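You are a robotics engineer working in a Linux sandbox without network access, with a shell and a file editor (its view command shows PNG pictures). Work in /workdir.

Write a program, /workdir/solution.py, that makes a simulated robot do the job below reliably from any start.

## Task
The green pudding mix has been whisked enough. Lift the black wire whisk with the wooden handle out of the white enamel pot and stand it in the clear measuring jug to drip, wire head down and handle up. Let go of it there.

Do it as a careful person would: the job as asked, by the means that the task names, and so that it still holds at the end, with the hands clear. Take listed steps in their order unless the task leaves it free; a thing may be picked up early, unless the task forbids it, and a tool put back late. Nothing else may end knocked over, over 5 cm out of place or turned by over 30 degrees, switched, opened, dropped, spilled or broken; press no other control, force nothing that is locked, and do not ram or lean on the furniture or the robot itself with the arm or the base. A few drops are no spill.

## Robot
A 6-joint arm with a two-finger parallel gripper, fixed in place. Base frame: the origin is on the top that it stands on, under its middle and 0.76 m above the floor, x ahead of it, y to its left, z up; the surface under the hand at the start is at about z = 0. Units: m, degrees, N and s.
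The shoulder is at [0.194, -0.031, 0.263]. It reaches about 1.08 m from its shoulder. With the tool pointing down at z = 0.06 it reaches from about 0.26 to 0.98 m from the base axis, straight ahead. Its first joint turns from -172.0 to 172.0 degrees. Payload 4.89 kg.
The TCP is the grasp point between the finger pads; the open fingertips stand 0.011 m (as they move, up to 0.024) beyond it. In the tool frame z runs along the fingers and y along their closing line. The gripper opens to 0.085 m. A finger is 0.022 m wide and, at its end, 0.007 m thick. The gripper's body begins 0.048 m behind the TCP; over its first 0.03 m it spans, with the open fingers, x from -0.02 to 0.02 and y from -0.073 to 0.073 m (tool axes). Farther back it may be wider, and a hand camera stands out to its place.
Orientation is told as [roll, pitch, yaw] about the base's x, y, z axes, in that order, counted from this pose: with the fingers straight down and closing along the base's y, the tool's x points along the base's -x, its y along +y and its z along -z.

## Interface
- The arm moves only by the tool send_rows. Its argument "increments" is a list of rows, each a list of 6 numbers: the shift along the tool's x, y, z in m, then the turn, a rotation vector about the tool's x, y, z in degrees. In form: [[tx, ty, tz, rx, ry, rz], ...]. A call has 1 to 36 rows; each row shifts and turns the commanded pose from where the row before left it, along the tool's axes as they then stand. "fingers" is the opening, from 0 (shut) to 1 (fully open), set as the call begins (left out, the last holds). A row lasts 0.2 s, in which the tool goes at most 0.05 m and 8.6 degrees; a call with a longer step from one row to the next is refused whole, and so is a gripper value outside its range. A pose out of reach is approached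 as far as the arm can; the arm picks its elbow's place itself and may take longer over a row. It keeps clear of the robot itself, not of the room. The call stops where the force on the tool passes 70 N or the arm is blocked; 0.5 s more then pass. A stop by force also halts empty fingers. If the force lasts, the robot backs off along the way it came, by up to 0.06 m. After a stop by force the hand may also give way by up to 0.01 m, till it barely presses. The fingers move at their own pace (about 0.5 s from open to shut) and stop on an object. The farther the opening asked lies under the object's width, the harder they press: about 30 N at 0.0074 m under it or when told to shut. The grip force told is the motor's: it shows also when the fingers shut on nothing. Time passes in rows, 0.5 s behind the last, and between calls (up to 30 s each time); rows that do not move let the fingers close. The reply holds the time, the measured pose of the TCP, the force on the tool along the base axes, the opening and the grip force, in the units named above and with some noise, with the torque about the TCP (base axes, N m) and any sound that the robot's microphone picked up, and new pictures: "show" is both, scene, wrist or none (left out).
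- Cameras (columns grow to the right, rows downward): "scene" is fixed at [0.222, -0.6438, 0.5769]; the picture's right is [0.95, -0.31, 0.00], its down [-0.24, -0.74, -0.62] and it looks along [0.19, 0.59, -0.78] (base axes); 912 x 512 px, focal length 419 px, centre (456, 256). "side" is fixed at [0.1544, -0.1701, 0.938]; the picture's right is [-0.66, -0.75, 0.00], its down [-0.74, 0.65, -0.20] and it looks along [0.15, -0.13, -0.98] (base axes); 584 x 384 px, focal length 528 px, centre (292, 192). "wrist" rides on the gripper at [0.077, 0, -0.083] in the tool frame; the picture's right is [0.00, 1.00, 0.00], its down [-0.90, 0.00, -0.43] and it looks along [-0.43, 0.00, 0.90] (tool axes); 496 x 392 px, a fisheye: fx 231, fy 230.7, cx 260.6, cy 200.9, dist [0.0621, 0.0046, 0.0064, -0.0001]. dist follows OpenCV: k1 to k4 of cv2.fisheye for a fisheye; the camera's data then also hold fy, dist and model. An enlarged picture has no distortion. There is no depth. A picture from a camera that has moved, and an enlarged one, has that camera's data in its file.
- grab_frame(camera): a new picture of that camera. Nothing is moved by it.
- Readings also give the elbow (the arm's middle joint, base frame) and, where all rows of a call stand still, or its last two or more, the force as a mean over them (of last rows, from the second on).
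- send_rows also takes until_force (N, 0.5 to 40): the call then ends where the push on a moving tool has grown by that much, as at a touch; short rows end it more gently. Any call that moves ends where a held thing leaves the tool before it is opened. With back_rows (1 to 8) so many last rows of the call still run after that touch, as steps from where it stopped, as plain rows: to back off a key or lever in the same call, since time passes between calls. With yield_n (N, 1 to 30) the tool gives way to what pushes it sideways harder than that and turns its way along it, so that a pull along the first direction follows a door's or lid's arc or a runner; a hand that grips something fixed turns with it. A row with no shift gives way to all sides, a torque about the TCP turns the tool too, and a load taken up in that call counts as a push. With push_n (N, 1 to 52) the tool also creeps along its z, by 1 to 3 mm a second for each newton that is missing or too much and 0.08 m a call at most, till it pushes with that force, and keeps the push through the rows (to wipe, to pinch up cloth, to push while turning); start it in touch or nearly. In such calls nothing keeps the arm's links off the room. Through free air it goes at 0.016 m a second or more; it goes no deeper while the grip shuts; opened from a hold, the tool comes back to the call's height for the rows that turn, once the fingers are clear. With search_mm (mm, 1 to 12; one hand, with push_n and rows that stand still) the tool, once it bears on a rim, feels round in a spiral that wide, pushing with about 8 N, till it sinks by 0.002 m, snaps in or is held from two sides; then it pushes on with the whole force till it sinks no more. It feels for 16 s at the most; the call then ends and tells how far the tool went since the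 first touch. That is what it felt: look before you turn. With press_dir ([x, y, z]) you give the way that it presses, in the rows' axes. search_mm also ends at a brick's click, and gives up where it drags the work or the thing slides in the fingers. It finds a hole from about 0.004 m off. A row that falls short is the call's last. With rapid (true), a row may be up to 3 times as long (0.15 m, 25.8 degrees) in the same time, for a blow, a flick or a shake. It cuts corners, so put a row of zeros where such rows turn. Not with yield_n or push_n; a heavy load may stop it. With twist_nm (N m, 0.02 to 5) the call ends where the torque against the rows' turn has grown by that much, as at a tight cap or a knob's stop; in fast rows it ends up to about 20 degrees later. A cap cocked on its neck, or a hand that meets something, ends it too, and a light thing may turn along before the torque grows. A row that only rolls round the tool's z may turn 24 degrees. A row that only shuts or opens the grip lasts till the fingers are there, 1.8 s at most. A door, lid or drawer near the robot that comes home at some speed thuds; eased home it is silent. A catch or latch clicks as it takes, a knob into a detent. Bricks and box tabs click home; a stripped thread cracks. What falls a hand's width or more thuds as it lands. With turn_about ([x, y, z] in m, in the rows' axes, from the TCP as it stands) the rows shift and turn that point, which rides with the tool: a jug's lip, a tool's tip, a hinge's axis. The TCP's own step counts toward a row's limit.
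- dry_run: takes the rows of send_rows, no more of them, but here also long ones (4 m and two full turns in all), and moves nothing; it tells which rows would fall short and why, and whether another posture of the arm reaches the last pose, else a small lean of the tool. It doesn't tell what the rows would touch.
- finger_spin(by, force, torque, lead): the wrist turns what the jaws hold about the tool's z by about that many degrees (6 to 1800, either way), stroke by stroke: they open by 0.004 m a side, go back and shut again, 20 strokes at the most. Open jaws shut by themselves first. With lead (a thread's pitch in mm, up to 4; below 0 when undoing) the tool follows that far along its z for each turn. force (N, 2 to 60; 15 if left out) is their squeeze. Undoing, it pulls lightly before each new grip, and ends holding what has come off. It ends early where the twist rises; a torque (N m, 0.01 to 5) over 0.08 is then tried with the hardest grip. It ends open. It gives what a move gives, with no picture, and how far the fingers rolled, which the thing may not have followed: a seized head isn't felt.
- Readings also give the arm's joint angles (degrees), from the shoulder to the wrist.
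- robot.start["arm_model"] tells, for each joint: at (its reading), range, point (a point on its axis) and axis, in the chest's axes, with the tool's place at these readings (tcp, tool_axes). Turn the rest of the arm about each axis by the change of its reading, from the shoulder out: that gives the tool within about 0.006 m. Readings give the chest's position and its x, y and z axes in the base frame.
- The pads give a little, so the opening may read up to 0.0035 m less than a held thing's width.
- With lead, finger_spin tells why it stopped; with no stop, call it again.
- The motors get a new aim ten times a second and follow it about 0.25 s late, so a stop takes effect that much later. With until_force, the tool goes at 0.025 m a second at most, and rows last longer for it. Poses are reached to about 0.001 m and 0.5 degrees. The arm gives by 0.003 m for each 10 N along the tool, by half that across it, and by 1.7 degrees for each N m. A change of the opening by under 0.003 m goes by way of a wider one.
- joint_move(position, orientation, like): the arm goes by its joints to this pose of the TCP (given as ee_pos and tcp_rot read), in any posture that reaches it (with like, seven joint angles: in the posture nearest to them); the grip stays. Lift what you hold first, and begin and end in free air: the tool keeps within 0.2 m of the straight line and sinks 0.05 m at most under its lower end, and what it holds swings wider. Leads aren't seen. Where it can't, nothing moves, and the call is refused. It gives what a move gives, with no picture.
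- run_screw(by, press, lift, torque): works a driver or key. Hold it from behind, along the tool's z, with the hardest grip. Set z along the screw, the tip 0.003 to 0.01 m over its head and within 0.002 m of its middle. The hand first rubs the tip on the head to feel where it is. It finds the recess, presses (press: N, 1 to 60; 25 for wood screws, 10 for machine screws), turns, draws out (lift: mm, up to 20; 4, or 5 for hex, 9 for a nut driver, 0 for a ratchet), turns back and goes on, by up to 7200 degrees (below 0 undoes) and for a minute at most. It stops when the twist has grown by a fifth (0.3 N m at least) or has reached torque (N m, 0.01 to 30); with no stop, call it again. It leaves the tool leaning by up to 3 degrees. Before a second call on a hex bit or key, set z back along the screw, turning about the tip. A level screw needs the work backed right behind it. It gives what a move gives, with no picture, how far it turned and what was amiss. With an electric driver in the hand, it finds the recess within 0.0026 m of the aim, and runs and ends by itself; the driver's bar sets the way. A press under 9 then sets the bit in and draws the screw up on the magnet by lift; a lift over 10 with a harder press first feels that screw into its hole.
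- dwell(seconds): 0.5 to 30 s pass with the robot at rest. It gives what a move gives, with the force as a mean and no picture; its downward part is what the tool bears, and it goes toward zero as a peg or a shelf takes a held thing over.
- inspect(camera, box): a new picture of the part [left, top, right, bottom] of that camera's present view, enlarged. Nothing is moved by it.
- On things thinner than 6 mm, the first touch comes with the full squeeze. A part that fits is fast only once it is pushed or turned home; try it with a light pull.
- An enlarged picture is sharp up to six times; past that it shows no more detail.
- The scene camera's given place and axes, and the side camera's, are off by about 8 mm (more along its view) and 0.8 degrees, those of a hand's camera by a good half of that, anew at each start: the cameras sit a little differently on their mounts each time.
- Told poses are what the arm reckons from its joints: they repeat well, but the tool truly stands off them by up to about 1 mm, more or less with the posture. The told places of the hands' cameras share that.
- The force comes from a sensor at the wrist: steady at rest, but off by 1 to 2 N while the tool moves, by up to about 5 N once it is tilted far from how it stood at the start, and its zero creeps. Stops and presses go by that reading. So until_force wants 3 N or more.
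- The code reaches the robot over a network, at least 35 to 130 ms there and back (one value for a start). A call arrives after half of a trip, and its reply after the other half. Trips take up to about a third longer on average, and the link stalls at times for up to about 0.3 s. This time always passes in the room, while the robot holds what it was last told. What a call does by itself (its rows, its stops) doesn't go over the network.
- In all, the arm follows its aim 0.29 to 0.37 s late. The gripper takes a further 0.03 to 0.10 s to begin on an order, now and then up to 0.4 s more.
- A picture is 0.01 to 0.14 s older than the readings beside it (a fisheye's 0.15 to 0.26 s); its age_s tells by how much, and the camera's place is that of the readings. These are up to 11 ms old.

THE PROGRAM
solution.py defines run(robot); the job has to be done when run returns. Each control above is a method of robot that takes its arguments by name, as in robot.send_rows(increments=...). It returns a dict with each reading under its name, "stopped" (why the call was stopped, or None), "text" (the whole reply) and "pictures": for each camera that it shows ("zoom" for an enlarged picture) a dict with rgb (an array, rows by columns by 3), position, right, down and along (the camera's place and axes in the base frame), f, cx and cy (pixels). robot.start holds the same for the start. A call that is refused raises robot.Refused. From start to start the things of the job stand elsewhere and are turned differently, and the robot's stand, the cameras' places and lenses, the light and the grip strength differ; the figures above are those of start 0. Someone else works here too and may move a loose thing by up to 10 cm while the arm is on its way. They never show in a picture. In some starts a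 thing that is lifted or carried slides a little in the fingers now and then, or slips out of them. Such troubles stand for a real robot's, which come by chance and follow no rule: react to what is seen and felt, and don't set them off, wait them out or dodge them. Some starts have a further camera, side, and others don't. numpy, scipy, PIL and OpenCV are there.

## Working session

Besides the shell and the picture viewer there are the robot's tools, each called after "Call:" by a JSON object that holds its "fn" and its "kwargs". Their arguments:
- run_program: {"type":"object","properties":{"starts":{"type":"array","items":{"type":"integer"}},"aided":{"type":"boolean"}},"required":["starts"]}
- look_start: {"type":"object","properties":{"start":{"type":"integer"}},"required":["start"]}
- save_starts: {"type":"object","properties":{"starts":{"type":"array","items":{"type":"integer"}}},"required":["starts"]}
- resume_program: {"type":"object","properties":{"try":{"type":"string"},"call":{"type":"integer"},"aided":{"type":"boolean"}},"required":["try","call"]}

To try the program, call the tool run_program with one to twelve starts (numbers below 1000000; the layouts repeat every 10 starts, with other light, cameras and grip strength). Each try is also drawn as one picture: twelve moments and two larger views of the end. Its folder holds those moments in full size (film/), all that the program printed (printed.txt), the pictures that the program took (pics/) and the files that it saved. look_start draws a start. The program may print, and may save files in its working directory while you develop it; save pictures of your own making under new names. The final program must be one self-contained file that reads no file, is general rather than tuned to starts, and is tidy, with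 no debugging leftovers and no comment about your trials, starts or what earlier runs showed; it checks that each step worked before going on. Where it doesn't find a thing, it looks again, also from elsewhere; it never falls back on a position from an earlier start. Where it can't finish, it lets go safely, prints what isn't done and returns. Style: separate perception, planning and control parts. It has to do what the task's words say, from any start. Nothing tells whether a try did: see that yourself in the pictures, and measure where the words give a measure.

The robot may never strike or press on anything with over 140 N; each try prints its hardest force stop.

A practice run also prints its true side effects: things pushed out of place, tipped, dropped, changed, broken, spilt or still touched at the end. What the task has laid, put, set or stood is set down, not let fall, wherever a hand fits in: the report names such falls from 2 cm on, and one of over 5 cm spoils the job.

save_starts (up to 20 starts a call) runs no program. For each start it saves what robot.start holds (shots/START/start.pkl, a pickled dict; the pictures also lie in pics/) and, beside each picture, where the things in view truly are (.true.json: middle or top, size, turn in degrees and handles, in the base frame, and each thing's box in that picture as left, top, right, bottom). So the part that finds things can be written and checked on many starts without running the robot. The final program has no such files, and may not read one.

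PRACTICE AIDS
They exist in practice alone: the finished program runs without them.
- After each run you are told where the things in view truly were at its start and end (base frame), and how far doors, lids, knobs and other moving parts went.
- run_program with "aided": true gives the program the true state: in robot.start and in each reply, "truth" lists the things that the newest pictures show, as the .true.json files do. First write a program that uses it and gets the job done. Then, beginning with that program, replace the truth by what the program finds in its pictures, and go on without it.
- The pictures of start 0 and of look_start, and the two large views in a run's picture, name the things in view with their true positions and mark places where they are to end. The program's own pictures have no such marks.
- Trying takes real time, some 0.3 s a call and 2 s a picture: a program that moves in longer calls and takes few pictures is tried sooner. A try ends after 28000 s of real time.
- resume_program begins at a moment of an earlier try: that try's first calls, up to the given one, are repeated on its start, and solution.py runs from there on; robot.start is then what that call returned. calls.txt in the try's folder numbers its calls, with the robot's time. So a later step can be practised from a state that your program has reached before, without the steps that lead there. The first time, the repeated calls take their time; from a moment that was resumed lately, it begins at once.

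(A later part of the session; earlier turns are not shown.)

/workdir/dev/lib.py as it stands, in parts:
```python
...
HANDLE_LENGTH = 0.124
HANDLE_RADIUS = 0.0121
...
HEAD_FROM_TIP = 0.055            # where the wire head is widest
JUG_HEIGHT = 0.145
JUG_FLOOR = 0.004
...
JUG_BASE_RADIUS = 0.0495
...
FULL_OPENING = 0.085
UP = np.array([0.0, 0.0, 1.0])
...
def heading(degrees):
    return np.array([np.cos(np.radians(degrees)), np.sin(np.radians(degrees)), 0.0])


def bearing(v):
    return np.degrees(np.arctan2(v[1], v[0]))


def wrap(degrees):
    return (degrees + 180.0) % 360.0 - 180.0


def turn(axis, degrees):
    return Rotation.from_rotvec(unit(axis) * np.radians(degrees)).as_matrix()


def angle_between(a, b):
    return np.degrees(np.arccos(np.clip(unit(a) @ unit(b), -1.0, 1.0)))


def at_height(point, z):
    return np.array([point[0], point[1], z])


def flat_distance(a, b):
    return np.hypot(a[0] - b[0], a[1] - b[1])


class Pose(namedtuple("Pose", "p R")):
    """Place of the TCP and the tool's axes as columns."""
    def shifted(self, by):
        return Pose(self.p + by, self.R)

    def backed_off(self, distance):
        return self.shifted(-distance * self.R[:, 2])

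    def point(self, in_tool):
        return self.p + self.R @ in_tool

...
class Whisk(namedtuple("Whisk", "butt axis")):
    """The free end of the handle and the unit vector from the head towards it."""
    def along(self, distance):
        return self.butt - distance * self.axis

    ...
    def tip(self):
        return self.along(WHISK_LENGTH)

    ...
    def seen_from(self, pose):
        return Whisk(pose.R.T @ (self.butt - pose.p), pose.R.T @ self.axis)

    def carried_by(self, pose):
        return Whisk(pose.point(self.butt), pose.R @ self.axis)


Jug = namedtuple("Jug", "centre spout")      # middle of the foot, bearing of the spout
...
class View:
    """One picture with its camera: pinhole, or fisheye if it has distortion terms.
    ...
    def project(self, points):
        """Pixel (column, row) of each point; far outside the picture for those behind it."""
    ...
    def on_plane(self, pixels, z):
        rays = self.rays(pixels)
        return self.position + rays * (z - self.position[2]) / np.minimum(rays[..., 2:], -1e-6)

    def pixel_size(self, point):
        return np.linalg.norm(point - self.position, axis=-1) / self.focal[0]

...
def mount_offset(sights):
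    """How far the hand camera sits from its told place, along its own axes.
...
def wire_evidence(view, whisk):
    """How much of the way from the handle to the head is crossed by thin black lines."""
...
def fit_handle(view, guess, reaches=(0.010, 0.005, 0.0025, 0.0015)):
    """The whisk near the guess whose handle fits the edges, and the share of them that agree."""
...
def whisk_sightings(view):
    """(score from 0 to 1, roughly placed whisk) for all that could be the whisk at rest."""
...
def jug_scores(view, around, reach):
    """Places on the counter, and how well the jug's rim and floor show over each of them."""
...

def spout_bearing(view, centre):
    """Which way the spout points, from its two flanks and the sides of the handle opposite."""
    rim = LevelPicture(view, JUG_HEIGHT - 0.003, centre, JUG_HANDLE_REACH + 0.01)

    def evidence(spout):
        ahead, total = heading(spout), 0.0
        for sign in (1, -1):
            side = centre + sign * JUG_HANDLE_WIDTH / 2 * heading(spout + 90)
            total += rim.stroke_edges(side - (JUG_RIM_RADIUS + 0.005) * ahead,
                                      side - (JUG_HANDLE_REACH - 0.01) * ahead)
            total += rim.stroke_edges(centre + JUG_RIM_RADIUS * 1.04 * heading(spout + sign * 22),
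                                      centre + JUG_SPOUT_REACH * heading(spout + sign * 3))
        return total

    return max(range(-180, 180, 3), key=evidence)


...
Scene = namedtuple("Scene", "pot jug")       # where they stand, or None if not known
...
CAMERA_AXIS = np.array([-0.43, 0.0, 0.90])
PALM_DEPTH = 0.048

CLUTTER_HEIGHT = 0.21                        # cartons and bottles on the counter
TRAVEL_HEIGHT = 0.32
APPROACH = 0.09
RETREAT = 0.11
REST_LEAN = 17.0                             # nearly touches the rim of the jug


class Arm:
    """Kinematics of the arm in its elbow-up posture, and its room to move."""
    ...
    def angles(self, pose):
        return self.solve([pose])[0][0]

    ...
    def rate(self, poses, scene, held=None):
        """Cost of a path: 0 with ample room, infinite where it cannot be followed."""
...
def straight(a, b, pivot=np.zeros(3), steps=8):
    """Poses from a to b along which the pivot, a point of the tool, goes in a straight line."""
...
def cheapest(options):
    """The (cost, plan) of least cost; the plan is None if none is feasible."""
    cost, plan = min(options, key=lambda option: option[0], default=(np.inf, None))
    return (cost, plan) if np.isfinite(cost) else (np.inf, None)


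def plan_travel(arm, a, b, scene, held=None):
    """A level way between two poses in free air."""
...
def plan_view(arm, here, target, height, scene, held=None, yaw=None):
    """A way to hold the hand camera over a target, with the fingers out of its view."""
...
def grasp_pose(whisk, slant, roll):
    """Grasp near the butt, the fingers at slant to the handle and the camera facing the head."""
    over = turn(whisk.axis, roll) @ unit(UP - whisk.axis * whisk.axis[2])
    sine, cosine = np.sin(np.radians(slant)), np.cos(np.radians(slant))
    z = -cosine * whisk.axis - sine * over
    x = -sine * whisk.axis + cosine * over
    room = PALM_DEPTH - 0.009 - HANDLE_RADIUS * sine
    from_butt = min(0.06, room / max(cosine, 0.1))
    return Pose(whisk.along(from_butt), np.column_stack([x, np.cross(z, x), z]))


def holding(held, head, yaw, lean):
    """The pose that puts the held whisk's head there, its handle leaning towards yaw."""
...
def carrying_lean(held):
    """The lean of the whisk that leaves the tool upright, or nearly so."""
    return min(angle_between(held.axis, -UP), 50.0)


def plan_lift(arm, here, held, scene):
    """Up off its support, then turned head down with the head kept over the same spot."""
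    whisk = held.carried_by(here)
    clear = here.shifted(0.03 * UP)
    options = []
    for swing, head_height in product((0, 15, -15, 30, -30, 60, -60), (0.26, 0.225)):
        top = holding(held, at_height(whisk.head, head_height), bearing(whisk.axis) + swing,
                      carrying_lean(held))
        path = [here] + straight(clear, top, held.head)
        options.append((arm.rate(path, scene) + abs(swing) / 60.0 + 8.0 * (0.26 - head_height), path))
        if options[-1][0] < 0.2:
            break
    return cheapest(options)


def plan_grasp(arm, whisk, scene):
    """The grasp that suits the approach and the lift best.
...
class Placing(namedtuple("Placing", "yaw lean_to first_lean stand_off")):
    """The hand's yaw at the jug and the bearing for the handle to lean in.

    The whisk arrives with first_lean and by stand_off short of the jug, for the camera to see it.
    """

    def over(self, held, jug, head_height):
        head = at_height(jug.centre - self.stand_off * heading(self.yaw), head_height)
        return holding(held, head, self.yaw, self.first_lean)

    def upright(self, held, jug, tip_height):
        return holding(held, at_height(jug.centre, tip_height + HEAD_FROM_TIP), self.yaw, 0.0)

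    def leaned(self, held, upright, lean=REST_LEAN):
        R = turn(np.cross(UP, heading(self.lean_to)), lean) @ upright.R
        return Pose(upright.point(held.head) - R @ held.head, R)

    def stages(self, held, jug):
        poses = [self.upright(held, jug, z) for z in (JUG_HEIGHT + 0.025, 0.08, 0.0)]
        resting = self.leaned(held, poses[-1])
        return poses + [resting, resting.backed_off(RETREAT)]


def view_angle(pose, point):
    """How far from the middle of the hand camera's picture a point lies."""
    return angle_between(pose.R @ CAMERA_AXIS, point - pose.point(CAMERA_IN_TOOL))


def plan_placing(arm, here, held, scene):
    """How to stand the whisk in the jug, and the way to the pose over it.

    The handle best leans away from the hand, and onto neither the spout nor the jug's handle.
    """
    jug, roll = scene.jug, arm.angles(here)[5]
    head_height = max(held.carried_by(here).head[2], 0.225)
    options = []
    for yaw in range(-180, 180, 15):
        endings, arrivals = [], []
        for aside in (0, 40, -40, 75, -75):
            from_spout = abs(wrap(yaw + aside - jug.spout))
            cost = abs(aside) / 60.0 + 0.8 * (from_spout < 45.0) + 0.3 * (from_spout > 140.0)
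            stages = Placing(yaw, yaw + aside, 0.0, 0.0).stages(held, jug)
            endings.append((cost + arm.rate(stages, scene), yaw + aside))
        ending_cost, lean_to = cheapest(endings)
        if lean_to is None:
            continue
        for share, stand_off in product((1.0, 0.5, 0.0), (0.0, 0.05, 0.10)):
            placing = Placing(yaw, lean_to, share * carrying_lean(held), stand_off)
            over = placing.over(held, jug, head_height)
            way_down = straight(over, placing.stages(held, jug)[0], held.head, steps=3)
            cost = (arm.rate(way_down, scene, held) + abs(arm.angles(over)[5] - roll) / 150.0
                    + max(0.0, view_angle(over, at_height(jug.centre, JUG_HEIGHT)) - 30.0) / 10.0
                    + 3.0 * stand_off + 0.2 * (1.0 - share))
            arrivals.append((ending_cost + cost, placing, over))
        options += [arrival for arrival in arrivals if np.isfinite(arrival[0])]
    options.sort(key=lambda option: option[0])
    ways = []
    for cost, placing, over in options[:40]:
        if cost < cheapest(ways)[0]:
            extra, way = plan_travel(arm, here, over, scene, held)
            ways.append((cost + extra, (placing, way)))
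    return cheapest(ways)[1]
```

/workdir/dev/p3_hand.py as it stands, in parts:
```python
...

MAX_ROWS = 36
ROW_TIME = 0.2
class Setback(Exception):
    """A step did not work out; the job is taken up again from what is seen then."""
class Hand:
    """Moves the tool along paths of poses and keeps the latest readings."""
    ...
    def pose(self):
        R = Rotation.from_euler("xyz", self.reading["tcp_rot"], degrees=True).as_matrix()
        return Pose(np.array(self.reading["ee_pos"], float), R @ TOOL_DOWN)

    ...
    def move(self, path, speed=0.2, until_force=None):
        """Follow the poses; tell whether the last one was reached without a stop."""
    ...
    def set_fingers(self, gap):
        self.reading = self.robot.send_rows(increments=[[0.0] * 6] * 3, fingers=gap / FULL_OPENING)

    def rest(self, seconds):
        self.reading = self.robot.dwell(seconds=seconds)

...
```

```bash
cd /workdir/dev; python3 - <<'E'
s=open('p2_plan.py').read()
s=s.replace('''APPROACH = 0.09
RETREAT = 0.11
REST_LEAN = 17.0                             # nearly touches the rim of the jug
''','''VIEW_HEIGHT = 0.42                           # of the hand camera
ENTRY_HEIGHT = JUG_HEIGHT + 0.03             # of the whisk's tip
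CARRY_HEIGHT = ENTRY_HEIGHT + HEAD_FROM_TIP  # of its head
APPROACH = 0.09
RETREAT = 0.11
REST_LEAN = 16.0                             # nearly touches the rim of the jug
''')
s=s.replace("PALM_DEPTH = 0.048\n","PALM_DEPTH = 0.048\nPAD_CORNERS = np.array(list(product((-0.011, 0.011), (-0.02, 0.02), (0.024,))))\n")
s=s.replace('''    return Pose(whisk.along(from_butt), np.column_stack([x, np.cross(z, x), z]))
''','''    grasp = Pose(whisk.along(from_butt), np.column_stack([x, np.cross(z, x), z]))
    lowest = min(grasp.point(corner)[2] for corner in PAD_CORNERS)
    return grasp.shifted(max(0.003 - lowest, 0.0) * UP)
''')
s=s.replace("(0.26, 0.225)","(0.26, CARRY_HEIGHT)")
s=s.replace('''    The whisk arrives with first_lean and by stand_off short of the jug, for the camera to see it.
    """

    def over(self, held, jug, head_height):
        head = at_height(jug.centre - self.stand_off * heading(self.yaw), head_height)
        return holding(held, head, self.yaw, self.first_lean)
''','''    The whisk arrives with first_lean and by stand_off beside the jug, so as not to hide it.
    """

    def beside(self, held, jug):
        head = at_height(jug.centre + self.stand_off, CARRY_HEIGHT + 0.01)
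        return holding(held, head, self.yaw, self.first_lean)
''')
s=s.replace("for z in (JUG_HEIGHT + 0.025, 0.08, 0.0)]","for z in (ENTRY_HEIGHT, 0.08, 0.0)]")
a=s.index('def plan_placing')
s=s[:a]+'''def plan_placing(arm, here, held, scene):
    """How to stand the whisk in the jug, and the way to the pose beside it.

    The handle best leans away from the hand, and onto neither the spout nor the jug's handle.
    """
    jug, roll, head = scene.jug, arm.angles(here)[5], held.carried_by(here).head
    options = []
    for yaw in range(-180, 180, 15):
        endings = []
        for aside in (0, 40, -40, 75, -75):
            from_spout = abs(wrap(yaw + aside - jug.spout))
            cost = abs(aside) / 60.0 + 0.8 * (from_spout < 45.0) + 0.3 * (from_spout > 140.0)
            stages = Placing(yaw, yaw + aside, 0.0, 0.0).stages(held, jug)
            endings.append((cost + arm.rate(stages, scene), yaw + aside))
        ending_cost, lean_to = cheapest(endings)
        if lean_to is None:
            continue
        for share, side in product((1.0, 0.5), (90, -90, 130, -130, 180)):
            placing = Placing(yaw, lean_to, share * carrying_lean(held), 0.11 * heading(yaw + side))
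            beside = placing.beside(held, jug)
            way_in = straight(beside, placing.upright(held, jug, ENTRY_HEIGHT), held.head, steps=3)
            cost = (arm.rate(way_in, scene, held) + abs(arm.angles(beside)[5] - roll) / 150.0
                    + max(0.0, view_angle(beside, at_height(jug.centre, JUG_HEIGHT)) - 32.0) / 10.0
                    + 2.0 * flat_distance(head, beside.point(held.head)) + 0.4 * (side == 180))
            if np.isfinite(cost):
                options.append((ending_cost + cost, placing, beside))
    options.sort(key=lambda option: option[0])
    ways = []
    for cost, placing, beside in options[:40]:
        if cost < cheapest(ways)[0]:
            extra, way = plan_travel(arm, here, beside, scene, held)
            ways.append((cost + extra, (placing, way)))
    return cheapest(ways)[1]
'''
open('p2_plan.py','w').write(s)

s=open('p1_jug.py').read()
a=s.index('def spout_bearing')
s=s[:a]+'''def locate_jug(view, around, reach, least):
    """The jug's exact place in one view of the hand camera, if it shows well enough."""
    places, scores = jug_scores(view, around, reach)
    best = np.unravel_index(scores.argmax(), scores.shape)
    return places[best] if scores[best] > least else None


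def sight_jug(views, around, reach, ruled_out=()):
    """The jug's rough place by all views together, or None."""
    total = 0.0
    for view in views:
        places, scores = jug_scores(view, around, reach)
        total = total + np.maximum(ndimage.maximum_filter(scores, 11) - 0.15, 0.0)
    for place in ruled_out:
        total[np.linalg.norm(places - place, axis=2) < 0.05] = 0.0
    best = np.unravel_index(ndimage.gaussian_filter(total, 3).argmax(), total.shape)
    return places[best] if total[best] > 0.25 else None


'''+s[a:]
open('p1_jug.py','w').write(s)
E
cat > p1_eyes.py <<'E'


class Eyes:
    """Takes the pictures and measures the whisk in them."""

    def __init__(self, robot):
        self.robot = robot
        self.fixed_cameras = [name for name in robot.start["pictures"] if name != "wrist"]
        self.pad_sights, self.offset = [], np.zeros(3)

    def _picture(self, camera):
        return self.robot.grab_frame(camera=camera)["pictures"][camera]

    def fixed_views(self):
        return [View(self._picture(camera)) for camera in self.fixed_cameras]

    def wrist_view(self, pose, gap):
        picture = self._picture("wrist")
        if len(self.pad_sights) < 3 and gap > FULL_OPENING - 0.002:
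            self.pad_sights.append((View(picture), pose))
            self.offset = mount_offset(self.pad_sights)
        return View(picture, self.offset)

    def _closely(self, view, whisk, start):
        """The whisk fitted anew in an enlarged picture of its handle from start on, or None."""
        ends = view.project(whisk.along(np.array([[start], [HANDLE_LENGTH]])))
        margin = 4 * HANDLE_RADIUS / view.pixel_size(whisk.along(HANDLE_LENGTH))
        side = int(np.clip(np.abs(ends[1] - ends[0]).max() + margin, 90, view.size.min()))
        corner = np.clip(ends.mean(axis=0) - side / 2, 0, view.size - side).astype(int)
        reply = self.robot.inspect(camera="wrist", box=[*corner.tolist(), *(corner + side).tolist()])
        whisk, agreement = fit_handle(View(reply["pictures"]["zoom"], whole=view), whisk,
                                      (0.004, 0.002, 0.001))
        return whisk if agreement > 0.4 else None

    def resting_whisk(self, view, expected):
        """The whisk where it is expected or wherever else the view shows it, or None."""
        guesses = [expected] + [whisk for score, whisk in whisk_sightings(view) if score > 0.25]
        fits = [fit_handle(view, guess) for guess in guesses]
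        scores = [agreement * min(wire_evidence(view, whisk), 0.5) for whisk, agreement in fits]
        best = int(np.argmax(scores + 0.03 * (np.arange(len(fits)) == 0)))
        return self._closely(view, fits[best][0], 0.0) if scores[best] > 0.18 else None

    def held_whisk(self, view, pose, held):
        """The whisk as it now sits in the fingers, in the tool frame, or None."""
        swings = [turn([0, 1, 0], degrees) for degrees in (0, 12, -12)]
        fits = [fit_handle(view, Whisk(R @ held.butt, R @ held.axis).carried_by(pose)) for R in swings]
        whisk, agreement = max(fits, key=lambda fit: fit[1])
        if agreement > 0.35:
            whisk = self._closely(view, whisk, max((whisk.butt - pose.p) @ whisk.axis, 0.0))
            return whisk and whisk.seen_from(pose)
        return None
E
cat >> p1_whisk.py <<'E'


def sight_whisk(views):
    """The whisk, roughly placed by the view that shows it best, or None."""
    sightings = [sighting for view in views for sighting in whisk_sightings(view)]
    return max([(0.34, None)] + sightings, key=lambda sighting: sighting[0])[1]
E
cat > p4_job.py <<'E'


def stands_in(whisk, jug):
    return (whisk.elevation > 50.0 and whisk.head[2] < HEAD_FROM_TIP + 0.04
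            and flat_distance(whisk.head, jug.centre) < JUG_BASE_RADIUS)


class Job:
    """The steps of the job, and what is known of the things between them."""

    def __init__(self, robot):
        self.hand, self.eyes, self.arm = Hand(robot), Eyes(robot), Arm(robot.start)
        overview = View(robot.start["pictures"]["scene"])
        self.open_spaces = [0.4 * heading(bearing(place)) for place in
                            (overview.on_plane(overview.centre, 0.0), self.hand.pose.p)]
        self.pot = self.jug = None
        self.whisk = None            # where it was last seen at rest or let go
        self.held = None             # in the tool frame, while it is in the fingers
        self.way_out = None          # the path along which it was lifted

    @property
    def scene(self):
        return Scene(self.pot, self.jug)

    def attempt(self):
        """One go at the job from whatever state things are in."""
        self.rise()
        if self.held is None:
            self.find_whisk()
            self.find_jug()
            if stands_in(self.whisk, self.jug):
                return
            self.approach_whisk()
            self.pick_up()
        placing = self.bring_to_jug()
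        self.lower_into_jug(placing)
        self.go(straight(self.hand.aim, placing.leaned(self.held, self.hand.aim), self.held.head), 0.04)
        self.let_go()
        self.check_result()

    # Moving

    def go(self, path, speed, until_force=None):
        if path is None:
            raise Setback("there is no free way for the arm")
        arrived = self.hand.move(path, speed, until_force)
        self.check_grip()
        if not arrived:
            raise Setback("the hand was stopped on its way")

    def check_grip(self):
        if self.held is not None and abs(self.hand.gap - 2 * HANDLE_RADIUS) > 0.007:
            self.whisk, self.held = self.held.carried_by(self.hand.pose), None
            raise Setback("the whisk is not in the fingers")

    def rise(self):
        """Straight up until the hand and its load clear what stands on the counter."""
        here = self.hand.aim
        if self.held is not None:
            lack = CARRY_HEIGHT - here.point(self.held.head)[2]
        else:
            if self.hand.gap < FULL_OPENING - 0.002:
                self.hand.set_fingers(FULL_OPENING)
            lack = TRAVEL_HEIGHT + self.headroom - here.p[2]
        if lack > 0.005:
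            self.hand.move([here.shifted(lack * UP)], 0.1)
            self.check_grip()

    @property
    def headroom(self):
        """Extra height for the empty hand while the whisk may be standing upright."""
        return 0.0 if self.whisk is None else float(np.clip(self.whisk.butt[2] - 0.18, 0.0, 0.1))

    def look_down_on(self, place, yaw=None, speed=0.2):
        """Bring the hand camera over a place; tell whether the arm gets there."""
        self.rise()
        height = VIEW_HEIGHT + (self.headroom if self.held is None else 0.13)
        path = plan_view(self.arm, self.hand.aim, place, height, self.scene, self.held, yaw)
        if path is not None:
            self.go(path, speed)
        return path is not None

    # Looking

    def wrist_view(self):
        return self.eyes.wrist_view(self.hand.pose, self.hand.gap)

    def lookouts(self):
        """The views of all cameras, from here and then from one vantage point after another."""
        yield [self.wrist_view()] + self.eyes.fixed_views()
        known = [self.pot, self.jug and self.jug.centre]
        for place in [place for place in known if place is not None] + self.open_spaces:
            for aside in (120, -120):
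                if self.look_down_on(place, bearing(place) + aside, 0.1):
                    yield [self.wrist_view()] + self.eyes.fixed_views()

    def find_whisk(self):
        for views in self.lookouts():
            rough = sight_whisk(views)
            if rough is None:
                continue
            self.whisk = rough
            if self.look_down_on(rough.along(0.1), bearing(rough.axis)):
                seen = self.eyes.resting_whisk(self.wrist_view(), rough)
                if seen is not None:
                    return self.note_whisk(seen)
        raise Setback("the whisk is not to be seen")

    def note_whisk(self, whisk):
        self.whisk = whisk
        if self.way_out is None:
            self.pot = at_height(whisk.head, 0.0)

    def look_at_whisk(self):
        """Measure the resting whisk again; tell how far it is from where it was thought to be."""
        expected = self.whisk
        seen = self.eyes.resting_whisk(self.wrist_view(), expected)
        if seen is None:
            raise Setback("the whisk is no longer where it was")
        self.note_whisk(seen)
        return max(np.linalg.norm(seen.along(d) - expected.along(d)) for d in (0.0, 0.08))

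    def find_jug(self):
        ruled_out = []
        for views in self.lookouts():
            rough = sight_jug(views, self.pot, 0.7, ruled_out)
            if rough is None:
                continue
            if self.look_down_on(rough):
                view = self.wrist_view()
                centre = locate_jug(view, rough, 0.14, 0.3)
                if centre is not None:
                    self.jug = Jug(centre, spout_bearing(view, centre))
                    return
            ruled_out.append(rough)
        raise Setback("the jug is not to be seen")

    def jug_has_moved(self, view):
        """Check the jug's place in passing, and keep it up to date."""
        expected, tolerance = self.jug.centre, 0.012
        centre = locate_jug(view, expected, 0.13, 0.25)
        if centre is None:
            centre, tolerance = sight_jug(self.eyes.fixed_views(), expected, 0.13), 0.03
        moved = centre is not None and flat_distance(centre, expected) > tolerance
        if moved:
            self.jug = self.jug._replace(centre=centre)
        return moved

    def look_at_load(self):
        """Measure how the whisk sits in the fingers; the view is returned for further use."""
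        view = self.wrist_view()
        seen = self.eyes.held_whisk(view, self.hand.pose, self.held)
        if seen is None:
            self.hand.rest(0.5)
            self.check_grip()
        else:
            self.held = seen
        return view

    # Taking the whisk

    def grasp(self):
        grasp = plan_grasp(self.arm, self.whisk, self.scene)
        if grasp is None:
            raise Setback("the arm cannot get at the handle")
        return grasp

    def approach_whisk(self):
        """Go to a hand's width from the handle, and follow it if it is found to have moved."""
        for _ in range(4):
            ready = self.grasp().backed_off(APPROACH)
            above = Pose(at_height(ready.p, max(ready.p[2], 0.24 + self.headroom)), ready.R)
            self.go([self.hand.aim.shifted(max(above.p[2] - self.hand.aim.p[2], 0.0) * UP)], 0.1)
            way = plan_travel(self.arm, self.hand.aim, above, self.scene)[1]
            self.go(way and way + [ready], 0.15)
            shift = self.look_at_whisk()
            if not self.jug_has_moved(self.wrist_view()) and shift < 0.02:
                return
        raise Setback("the whisk does not stay put")

    def pick_up(self):
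        grasp = self.grasp()
        self.go([grasp.backed_off(APPROACH - 0.02)], 0.08)
        self.go([grasp], 0.025, until_force=5.0)
        if self.look_at_whisk() > 0.012:
            raise Setback("the handle is not between the fingers")
        self.hand.set_fingers(0.0)
        self.held = self.whisk.seen_from(self.hand.aim)
        self.check_grip()
        self.way_out = plan_lift(self.arm, self.hand.aim, self.held, self.scene)[1]
        self.go(self.way_out, 0.1)
        self.look_at_load()

    # Standing it in the jug

    def bring_to_jug(self):
        """Carry the whisk to where the jug shows beside it, and measure both there."""
        for _ in range(4):
            plan = plan_placing(self.arm, self.hand.aim, self.held, self.scene)
            if plan is None:
                raise Setback("the arm cannot get the whisk into the jug")
            placing, way = plan
            self.go(way, 0.13)
            view, expected = self.look_at_load(), self.jug.centre
            centre = locate_jug(view, expected, 0.15, 0.3)
            if centre is None:
                self.find_jug()
            elif flat_distance(centre, expected) > 0.015:
                self.jug = Jug(centre, spout_bearing(view, centre))
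            else:
                self.jug = self.jug._replace(centre=centre)
                return placing
        raise Setback("the jug does not stay put")

    def lower_into_jug(self, placing):
        """Down the middle of the jug until the tip touches its floor, then just off it."""
        def upright(tip_height):
            return straight(self.hand.aim, placing.upright(self.held, self.jug, tip_height), self.held.head)

        def check():
            if self.jug_has_moved(self.look_at_load()):
                raise Setback("the jug has been moved")

        self.go(upright(ENTRY_HEIGHT), 0.08)
        check()
        self.go(upright(ENTRY_HEIGHT), 0.05)
        self.go(upright(0.05), 0.025, until_force=4.0)
        check()
        self.go(upright(0.03), 0.025, until_force=4.0)
        untouched = self.hand.move(upright(-0.015), 0.012, until_force=3.0)
        self.check_grip()
        check()
        if untouched or abs(self.held.carried_by(self.hand.pose).tip[2] - JUG_FLOOR) > 0.015:
            raise Setback("the whisk did not come to rest on the floor of the jug")
        self.go([self.hand.aim.shifted(0.002 * UP)], 0.03)

    def let_go(self):
        self.whisk, self.held = self.held.carried_by(self.hand.pose), None
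        self.hand.set_fingers(0.04)
        self.hand.set_fingers(FULL_OPENING)
        self.hand.move([self.hand.aim.backed_off(RETREAT)], 0.06)

    def check_result(self):
        view = self.wrist_view()
        self.jug_has_moved(view)
        seen = self.eyes.resting_whisk(view, self.whisk)
        if seen is None or not stands_in(seen, self.jug):
            raise Setback("the whisk is not seen standing in the jug")

    def give_up(self):
        """Put a held whisk back where it was lifted from, and take the hand away."""
        if self.held is not None and self.way_out is not None:
            way = plan_travel(self.arm, self.hand.aim, self.way_out[-1], self.scene, self.held)[1]
            if way is not None:
                self.hand.move(way, 0.1)
                self.hand.move(self.way_out[::-1], 0.025, until_force=3.0)
            else:
                self.hand.move([self.hand.aim.shifted(-0.3 * UP)], 0.025, until_force=3.0)
        if self.held is not None:
            self.let_go()
        self.rise()


def run(robot):
    job = Job(robot)
    for _ in range(ATTEMPTS):
        try:
            job.attempt()
            print("Done: the whisk stands in the jug, head down, and the hand is clear.")
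            return
        except (Setback, robot.Refused) as trouble:
            print(f"Setback: {trouble}.")
    try:
        job.give_up()
    except (Setback, robot.Refused) as trouble:
        print(f"Setback: {trouble}.")
    print("Not done: the whisk has not been stood in the jug.")
E
sed -i 's/^MAX_ROWS = 36/ATTEMPTS = 8\nMAX_ROWS = 36/' p3_hand.py
cat > tail_dev.py <<'E'


import pickle, sys, traceback, time
class Spy:
    def __init__(self, robot):
        self.r = robot; self.Refused = robot.Refused; self.start = robot.start; self.known = {}; self.n = 0
        self.log = open('dev.log', 'w'); self.job = None; self.note(robot.start, 'start')
    def say(self, *a): print(*a, file=self.log, flush=True)
    def where(self):
        names = [f.name for f in traceback.extract_stack() if f.name in ('find_whisk','find_jug','approach_whisk','pick_up','bring_to_jug','lower_into_jug','check_result','let_go','give_up','rise')]
        return names[0] if names else 'attempt'
    def note(self, r, tag):
        seen = [t['name'] for t in r.get('truth') or []]
        for t in r.get('truth') or []: self.known[t['name']] = t
        j = self.job
        state = j and dict(pose=tuple(j.hand.pose), gap=j.hand.gap, offset=j.eyes.offset, held=j.held and tuple(j.held), whisk=j.whisk and tuple(j.whisk), jug=j.jug and tuple(j.jug))
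        pickle.dump(dict(r, known=dict(self.known), seen=seen, tag=tag, state=state), open(f'{self.n:02d}_{tag}.pkl', 'wb')); self.n += 1
    def grab_frame(self, camera):
        r = self.r.grab_frame(camera=camera); self.note(r, f'{self.where()}_{camera}'); return r
    def inspect(self, **k):
        r = self.r.inspect(**k); self.note(r, f'{self.where()}_zoom'); return r
    def dwell(self, **k): return self.r.dwell(**k)
    def send_rows(self, **k):
        r = HOOK(self, k) if HOOK else self.r.send_rows(**k)
        sound = [l for l in r['text'].split('\n') if 'sound' in l or 'heard' in l]
        self.say('  move', self.where(), len(k['increments']), 't', r['time'], r['ee_pos'], 'F', r['wrist_force'], 'gap', r['finger_gap'], r['stopped'] or '', sound or '')
        return r
HOOK = None
plain_run = run
def run(robot):
    spy = Spy(robot); g = globals(); init = Job.__init__
    def new_init(self, r): init(self, r); spy.job = self
    Job.__init__ = new_init
    def mm(v): return (1e3 * np.asarray(v)).round(1).tolist()
    def werr(w):
        t = spy.known.get('whisk')
        return None if w is None else ('elev %.1f' % w.elevation, t and mm(w.along(0.153) - t['centre']), t and (t['centre'], t['yaw'], t['tilt']))
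    def jerr(c):
        t = spy.known.get('jug')
        return None if c is None else (c[:2].round(3).tolist(), t and mm((c - t['top'])[:2]))
    def wrap_fn(owner, name, show):
        f = owner[name] if isinstance(owner, dict) else getattr(owner, name)
        def h(*a, **k):
            t = time.process_time(); out = f(*a, **k); spy.say(f'{spy.n - 1:02d}', name, '%.1fs' % (time.process_time() - t), show(out, *a)); return out
        owner.__setitem__(name, h) if isinstance(owner, dict) else setattr(owner, name, h)
    wrap_fn(Eyes, 'resting_whisk', lambda o, *a: werr(o))
    wrap_fn(Eyes, 'held_whisk', lambda o, e, v, pose, held: o and (mm(o.butt), 'slant %.1f' % angle_between(o.axis, -UP), 'tip', mm(o.tip), werr(o.carried_by(pose))[:2]))
    wrap_fn(g, 'sight_whisk', lambda o, *a: werr(o))
    wrap_fn(g, 'sight_jug', lambda o, *a: jerr(o))
    wrap_fn(g, 'locate_jug', lambda o, *a: jerr(o))
    wrap_fn(g, 'mount_offset', lambda o, *a: mm(o))
    wrap_fn(g, 'plan_placing', lambda o, *a: o and o[0])
    def say(*a, **k):
        if 'file' not in k: spy.say('PRINT', *a)
        sys.modules['builtins'].print(*a, **k)
    g['print'] = say
    plain_run(spy)
E
cat > mk.sh <<'E'
cd /workdir/dev
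cat p0_head.py p1_view.py p1_mount.py p1_whisk.py p1_jug.py p1_eyes.py p2_plan.py p3_hand.py p4_job.py > lib.py
cp lib.py ../solution.py
if [ "$1" = dev ]; then cat tail_dev.py $2 >> ../solution.py; fi
E
sh mk.sh dev; python3 -c "import sys;sys.path.insert(0,'/workdir');import solution"; sed -n 1,40p t_plan.py
```

```text
import sys,time;sys.path.insert(0,'/workdir/dev')
from geo import load,truth
from lib import *
np.set_printoptions(precision=3,suppress=True,linewidth=200)
for s in range(10):
    d=load(s);th=truth(s);arm=Arm(d)
    here=Pose(np.array(d['ee_pos']),Rotation.from_euler('xyz',d['tcp_rot'],degrees=True).as_matrix()@TOOL_DOWN)
    if s==0: print(vars(arm),arm.angles(here),d['joint angles'],np.abs(arm.orientation(arm.angles(here))-here.R).max())
    w=th['whisk'];u=heading(w['yaw'])*np.cos(np.radians(25))+UP*np.sin(np.radians(25))
    W=Whisk(np.array(w['centre'])+.153*u,u);J=Jug(at_height(th['jug']['top'],0),th['jug']['yaw']+180)
    sc=Scene(at_height(W.head,0),J);t=time.time()
    here=Pose(at_height(here.p,TRAVEL_HEIGHT),here.R)
    v=plan_view(arm,here,J.centre,0.42,sc)
    v2=plan_view(arm,v[-1],W.along(.1),0.42,sc,yaw=bearing(W.axis))
    g=plan_grasp(arm,W,sc);held=W.seen_from(g)
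    c,l=plan_lift(arm,g,held,sc)
    pl,way=plan_placing(arm,l[-1],held,sc);yaw=pl;st=[way[-1]]+pl.stages(held,J);yaw=np.round(pl,2)
    print(s,'t',round(time.time()-t,2),'slant',round(angle_between(held.axis,-UP)),'tilt',round(angle_between(g.R[:,2],-UP)),'liftcost',round(c,2),'h',w['yaw'],'yaw',yaw,'spout',wrap(J.spout),'travel',round(arm.rate(way,sc,held),2))
    for n,p in (('vj',v[-1]),('vw',v2[-1]),('pre',g.backed_off(APPROACH)),('g',g),('top',l[-1]),('over',st[0]),('up',st[1]),('rest',st[-2]),('back',st[-1])):
        print('    ',n,p.p,np.round(arm.angles(p)),np.round(arm._room(arm.solve([p])[1],sc,None),3))
```

Call:
{"fn": "run_program", "kwargs": {"starts": [100,101,104], "aided": true}}

```text
start 100: the program ran to its end; ended at 70 s after 48 calls; force stops 0; side effects: none; picture: runs/006_start100/film.png
truly, at the start (base frame, m): whisk middle [0.326, -0.075, 0.083], turned -112.0 degrees; jug top [0.242, -0.437, 0.004], turned -94.0 degrees; measuring jug middle [0.241, -0.452, 0.073], turned -94.0 degrees; red pudding cup middle [0.572, -0.388, 0.023], turned -56.0 degrees; orange pudding cup middle [0.576, -0.294, 0.023], turned -73.0 degrees; enamel pot middle [0.33, -0.001, 0.046], turned -90.0 degrees; lid middle [0.455, -0.745, 0.194], turned -115.0 degrees
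truly, at the end (base frame, m): whisk middle [0.21, -0.458, 0.14], turned -147.0 degrees; jug top [0.243, -0.437, 0.004], turned -94.0 degrees; measuring jug middle [0.242, -0.451, 0.073], turned -94.0 degrees; lid middle [0.455, -0.745, 0.194], turned -115.0 degrees
truly, parts that move: agar box flap turns from 0 (shut) to 150 (open) degrees: -0 at the start, -0 to -0 on the way, -0 at the end; kitchen scale tare button slides from 0 (shut) to 2 (open) mm: -0 at the start, -0 to -0 on the way, -0 at the end; dial turns from 0 (shut) to 355 (open) degrees: 0 at the start, 0 to 0 on the way, 0 at the end; agar box flap turns from 0 (shut) to 150 (open) degrees: -0 at the start, -0 to -0 on the way, -0 at the end; agar box flap turns from 0 (shut) to 150 (open) degrees: 110 at the start, 110 to 110 on the way, 110 at the end
Done: the whisk stands in the jug, head down, and the hand is clear.

start 101: the program ran to its end; ended at 245 s after 153 calls; force stops 0; side effects: jug was pushed out of place; picture: runs/006_start101/film.png
truly, at the start (base frame, m): whisk middle [0.532, 0.245, 0.083], turned -157.0 degrees; jug top [0.281, 0.285, 0.004], turned -135.0 degrees; measuring jug middle [0.27, 0.275, 0.073], turned -135.0 degrees; spoon middle [0.475, 0.444, 0.009], turned -132.0 degrees; enamel pot middle [0.588, 0.295, 0.046], turned -135.0 degrees
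truly, at the end (base frame, m): whisk middle [0.321, 0.095, 0.14], turned -104.0 degrees; jug top [0.328, 0.133, 0.004], turned -150.0 degrees; measuring jug middle [0.315, 0.126, 0.073], turned -150.0 degrees
Setback: the hand was stopped on its way.
Setback: the jug has been moved.
Setback: the jug has been moved.
Setback: the jug has been moved.
Setback: the jug has been moved.
Done: the whisk stands in the jug, head down, and the hand is clear.

start 104: the program ran to its end; ended at 86 s after 54 calls; force stops 0; side effects: none; picture: runs/006_start104/film.png
truly, at the start (base frame, m): whisk middle [0.199, -0.579, 0.083], turned 113.0 degrees; jug top [0.079, -0.286, 0.004], turned -8.0 degrees; measuring jug middle [0.094, -0.288, 0.073], turned -8.0 degrees; red pudding cup middle [-0.184, -0.625, 0.023], turned 169.0 degrees; orange pudding cup middle [-0.12, -0.694, 0.023], turned 152.0 degrees; lid middle [-0.364, -0.583, 0.201], turned 135.0 degrees; yellow pudding cup middle [-0.051, -0.758, 0.023], turned 135.0 degrees; enamel pot middle [0.248, -0.634, 0.046], turned 135.0 degrees; lid middle [0.011, -0.859, 0.087], turned 147.0 degrees; white pudding cup middle [-0.202, -0.748, 0.023], turned -157.0 degrees; long life milk carton middle [-0.364, -0.583, 0.102], turned 135.0 degrees; dial middle [-0.322, -0.435, 0.048], turned to 0.0 degrees (shut 0.0, open 355.0); lid middle [-0.354, -0.29, 0.194], turned 110.0 degrees; purple pudding cup middle [-0.272, -0.684, 0.023], turned -140.0 degrees; pandan essence bottle middle [0.011, -0.859, 0.045], turned 147.0 degrees
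truly, at the end (base frame, m): whisk middle [0.086, -0.25, 0.15], turned 74.0 degrees; measuring jug middle [0.094, -0.288, 0.073], turned -8.0 degrees
truly, parts that move: dial turns from 0 (shut) to 355 (open) degrees: 0 at the start, 0 to 0 on the way, 0 at the end
Done: the whisk stands in the jug, head down, and the hand is clear.
```

```bash
cd /workdir; cut -c1-230 runs/006_start101/dev.log | head -75
```

```text
  move rise 6 t 1.9 [0.239, 0.4008, 0.3201] F [-0.4, 0.2, -0.2] gap 0.0853  
01 mount_offset 0.3s [-1.2, 0.6, 6.0]
03 sight_whisk 0.5s ('elev 14.7', [4.8, 2.4, -18.9], ([0.532, 0.245, 0.083], -157.0, 25))
  move find_whisk 25 t 8.9 [0.4402, 0.199, 0.3372] F [-0.5, 0.2, 0.4] gap 0.0853  
04 mount_offset 0.3s [-0.9, 0.3, 5.4]
05 resting_whisk 0.3s ('elev 26.5', [2.0, 2.9, 0.6], ([0.532, 0.245, 0.083], -157.0, 25))
06 mount_offset 0.4s [-0.9, 0.3, 5.4]
08 sight_jug 2.4s ([0.285, 0.281], [4.3, -4.5])
  move find_jug 25 t 18.7 [0.3427, 0.2806, 0.3369] F [-0.3, -0.5, 0.6] gap 0.0853  
09 locate_jug 0.1s ([0.28, 0.287], [-1.2, 2.0])
  move approach_whisk 6 t 20.9 [0.3428, 0.2805, 0.3369] F [0.3, -0.6, 0.0] gap 0.0853  
  move approach_whisk 31 t 27.8 [0.4022, 0.1915, 0.2141] F [-1.4, -0.7, 1.1] gap 0.0853  
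11 resting_whisk 0.3s ('elev 26.1', [2.0, 2.8, -2.2], ([0.532, 0.245, 0.083], -157.0, 25))
12 locate_jug 0.1s None
14 sight_jug 0.2s ([0.286, 0.278], [5.3, -7.5])
  move pick_up 6 t 31.0 [0.4097, 0.1958, 0.1927] F [-1.4, -0.5, 0.4] gap 0.0853  
  move pick_up 14 t 34.5 [0.44, 0.2084, 0.1305] F [-2.0, -1.0, 0.5] gap 0.0853  
16 resting_whisk 0.3s ('elev 26.5', [3.2, 2.6, -5.3], ([0.532, 0.245, 0.083], -157.0, 25))
  move pick_up 3 t 36.9 [0.4399, 0.2083, 0.1304] F [-2.2, -1.0, 0.3] gap 0.0243  
  move pick_up 19 t 41.4 [0.5189, 0.2062, 0.4352] F [-0.3, -0.3, -0.9] gap 0.0243  
18 held_whisk 0.3s ([-34.9, 1.2, -21.7], 'slant 44.0', 'tip', [177.5, -3.0, 198.5], ('elev 46.1', [3.6, 5.5, 0.7]))
18 plan_placing 0.2s Placing(yaw=-90, lean_to=-90, first_lean=np.float64(21.987702527459287), stand_off=array([0.08426489, 0.07070664, 0.        ]))
  move bring_to_jug 14 t 45.6 [0.3635, 0.2878, 0.4407] F [0.2, -0.7, 0.1] gap 0.0243  
20 held_whisk 0.3s ([-36.1, 2.4, -21.1], 'slant 45.2', 'tip', [180.8, -4.9, 194.6], ('elev 66.9', [-1.8, 8.2, 0.1]))
20 locate_jug 0.1s ([0.28, 0.288], [-0.7, 2.5])
  move lower_into_jug 11 t 49.0 [0.279, 0.2986, 0.4408] F [0.6, -1.9, 0.3] gap 0.0243  
22 held_whisk 0.3s ([-30.5, -1.7, -23.5], 'slant 40.8', 'tip', [169.4, 2.0, 208.2], ('elev 85.3', [-0.2, 1.2, -5.5]))
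22 locate_jug 0.1s None
24 sight_jug 0.1s ([0.287, 0.278], [5.8, -7.0])
  move lower_into_jug 6 t 51.8 [0.2815, 0.2955, 0.4434] F [0.6, -0.9, 0.2] gap 0.0243  
  move lower_into_jug 26 t 57.7 [0.2827, 0.2952, 0.3206] F [0.8, -1.3, 0.3] gap 0.0243  
26 held_whisk 0.2s ([-46.6, -4.1, -4.6], 'slant 52.7', 'tip', [196.5, 5.8, 181.0], ('elev 78.1', [-0.1, 8.3, -6.2]))
26 locate_jug 0.1s ([0.279, 0.286], [-2.2, 1.0])
  move lower_into_jug 12 t 61.4 [0.2841, 0.3124, 0.2984] F [1.0, -1.7, 1.1] gap 0.0243  
  move lower_into_jug 19 t 66.0 [0.2854, 0.3131, 0.2554] F [0.8, -1.5, 1.6] gap 0.0243 stopped in row 19: the force on the tool changed by as much as was asked; the commanded pose now lies on the row's line, as far along as the to
28 held_whisk 0.3s ([-53.9, -5.2, -2.2], 'slant 62.0', 'tip', [215.9, 10.4, 141.3], ('elev 81.0', [2.6, 25.3, -1.2]))
28 locate_jug 0.1s None
30 sight_jug 0.1s ([0.285, 0.262], [3.8, -7.0])
  move lower_into_jug 6 t 68.9 [0.2851, 0.3128, 0.257] F [0.3, -1.9, 0.4] gap 0.0243  
  move attempt 14 t 72.4 [0.2859, 0.261, 0.2572] F [-0.1, 4.5, 32.8] gap 0.0243  
PRINT Setback: the hand was stopped on its way.
  move rise 12 t 75.5 [0.2855, 0.2564, 0.4125] F [0.6, -1.5, 0.2] gap 0.0243  
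30 plan_placing 0.2s Placing(yaw=-90, lean_to=-90, first_lean=50.0, stand_off=array([0.08426489, 0.07070664, 0.        ]))
  move bring_to_jug 8 t 77.9 [0.3671, 0.2183, 0.388] F [-0.1, 0.0, -0.1] gap 0.0243  
32 held_whisk 0.3s ([-59.8, -3.6, -11.9], 'slant 61.8', 'tip', [209.5, 10.0, 132.8], ('elev 40.2', [2.4, 25.0, 19.3]))
32 locate_jug 0.1s ([0.281, 0.26], [0.8, 2.0])
32 plan_placing 0.2s Placing(yaw=-90, lean_to=-90, first_lean=50.0, stand_off=array([0.08426489, 0.07070664, 0.        ]))
  move bring_to_jug 6 t 80.6 [0.3663, 0.1947, 0.3774] F [0.1, -0.8, -0.3] gap 0.0243  
34 held_whisk 0.3s ([-65.2, -5.3, 0.1], 'slant 72.9', 'tip', [226.7, 13.4, 90.0], ('elev 29.1', [3.8, 33.5, 33.6]))
34 locate_jug 0.1s ([0.279, 0.261], [-0.7, 2.5])
  move lower_into_jug 23 t 86.5 [0.2819, 0.2799, 0.4184] F [0.1, -1.9, -0.1] gap 0.0243  
36 held_whisk 0.3s ([-34.5, 0.8, -19.5], 'slant 36.8', 'tip', [148.6, -4.7, 225.6], ('elev 53.8', [-4.0, -17.1, -7.4]))
36 locate_jug 0.1s None
38 sight_jug 0.1s ([0.286, 0.253], [5.8, -5.0])
  move lower_into_jug 22 t 92.6 [0.2793, 0.2769, 0.4444] F [0.9, -1.8, 0.7] gap 0.0243  
  move lower_into_jug 26 t 98.5 [0.2796, 0.2764, 0.3188] F [0.9, -1.3, 0.7] gap 0.0243  
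40 held_whisk 0.3s ([-63.9, 1.9, -0.3], 'slant 65.7', 'tip', [215.0, -3.9, 125.4], ('elev 60.9', [-1.6, 29.7, 5.5]))
40 locate_jug 0.1s ([0.278, 0.259], [-2.2, 1.0])
  move lower_into_jug 29 t 105.6 [0.278, 0.2868, 0.276] F [0.6, -2.1, 0.2] gap 0.0243  
  move lower_into_jug 19 t 110.0 [0.2787, 0.2862, 0.2353] F [0.8, -2.5, 1.1] gap 0.0243 stopped in row 19: the force on the tool changed by as much as was asked; the commanded pose now lies on the row's line, as far along as the t
42 held_whisk 0.3s ([-55.0, -3.4, -14.4], 'slant 54.7', 'tip', [194.6, 5.7, 162.5], ('elev 78.4', [0.2, 15.1, -9.6]))
42 locate_jug 0.1s None
44 sight_jug 0.1s ([0.286, 0.187], [-0.2, 1.0])
PRINT Setback: the jug has been moved.
  move rise 13 t 114.3 [0.2793, 0.2855, 0.4201] F [0.3, -2.4, 0.2] gap 0.0243  
44 plan_placing 0.2s Placing(yaw=-90, lean_to=-90, first_lean=25.0, stand_off=array([6.7355574e-18, 1.1000000e-01, 0.0000000e+00]))
  move bring_to_jug 11 t 117.4 [0.2888, 0.2308, 0.4278] F [0.6, -1.7, -0.2] gap 0.0243  
46 held_whisk 0.3s ([-64.4, 3.8, 2.6], 'slant 66.0', 'tip', [215.0, -8.5, 126.9], ('elev 53.5', [-2.7, 28.1, 7.3]))
46 locate_jug 0.1s ([0.284, 0.188], [-1.7, 1.5])
  move lower_into_jug 15 t 121.7 [0.2826, 0.2154, 0.4224] F [0.8, -2.2, 0.5] gap 0.0243  
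48 held_whisk 0.2s ([-49.3, 0.4, -8.2], 'slant 47.2', 'tip', [175.3, -3.6, 199.5], ('elev 71.3', [-2.1, -7.1, -12.2]))
48 locate_jug 0.1s None
50 sight_jug 0.1s ([0.291, 0.182], [4.8, -4.0])
  move lower_into_jug 13 t 126.0 [0.2852, 0.2142, 0.4385] F [0.5, -1.3, 0.3] gap 0.0243  
  move lower_into_jug 26 t 131.9 [0.2838, 0.2132, 0.3137] F [0.3, -2.3, 0.0] gap 0.0243  
```

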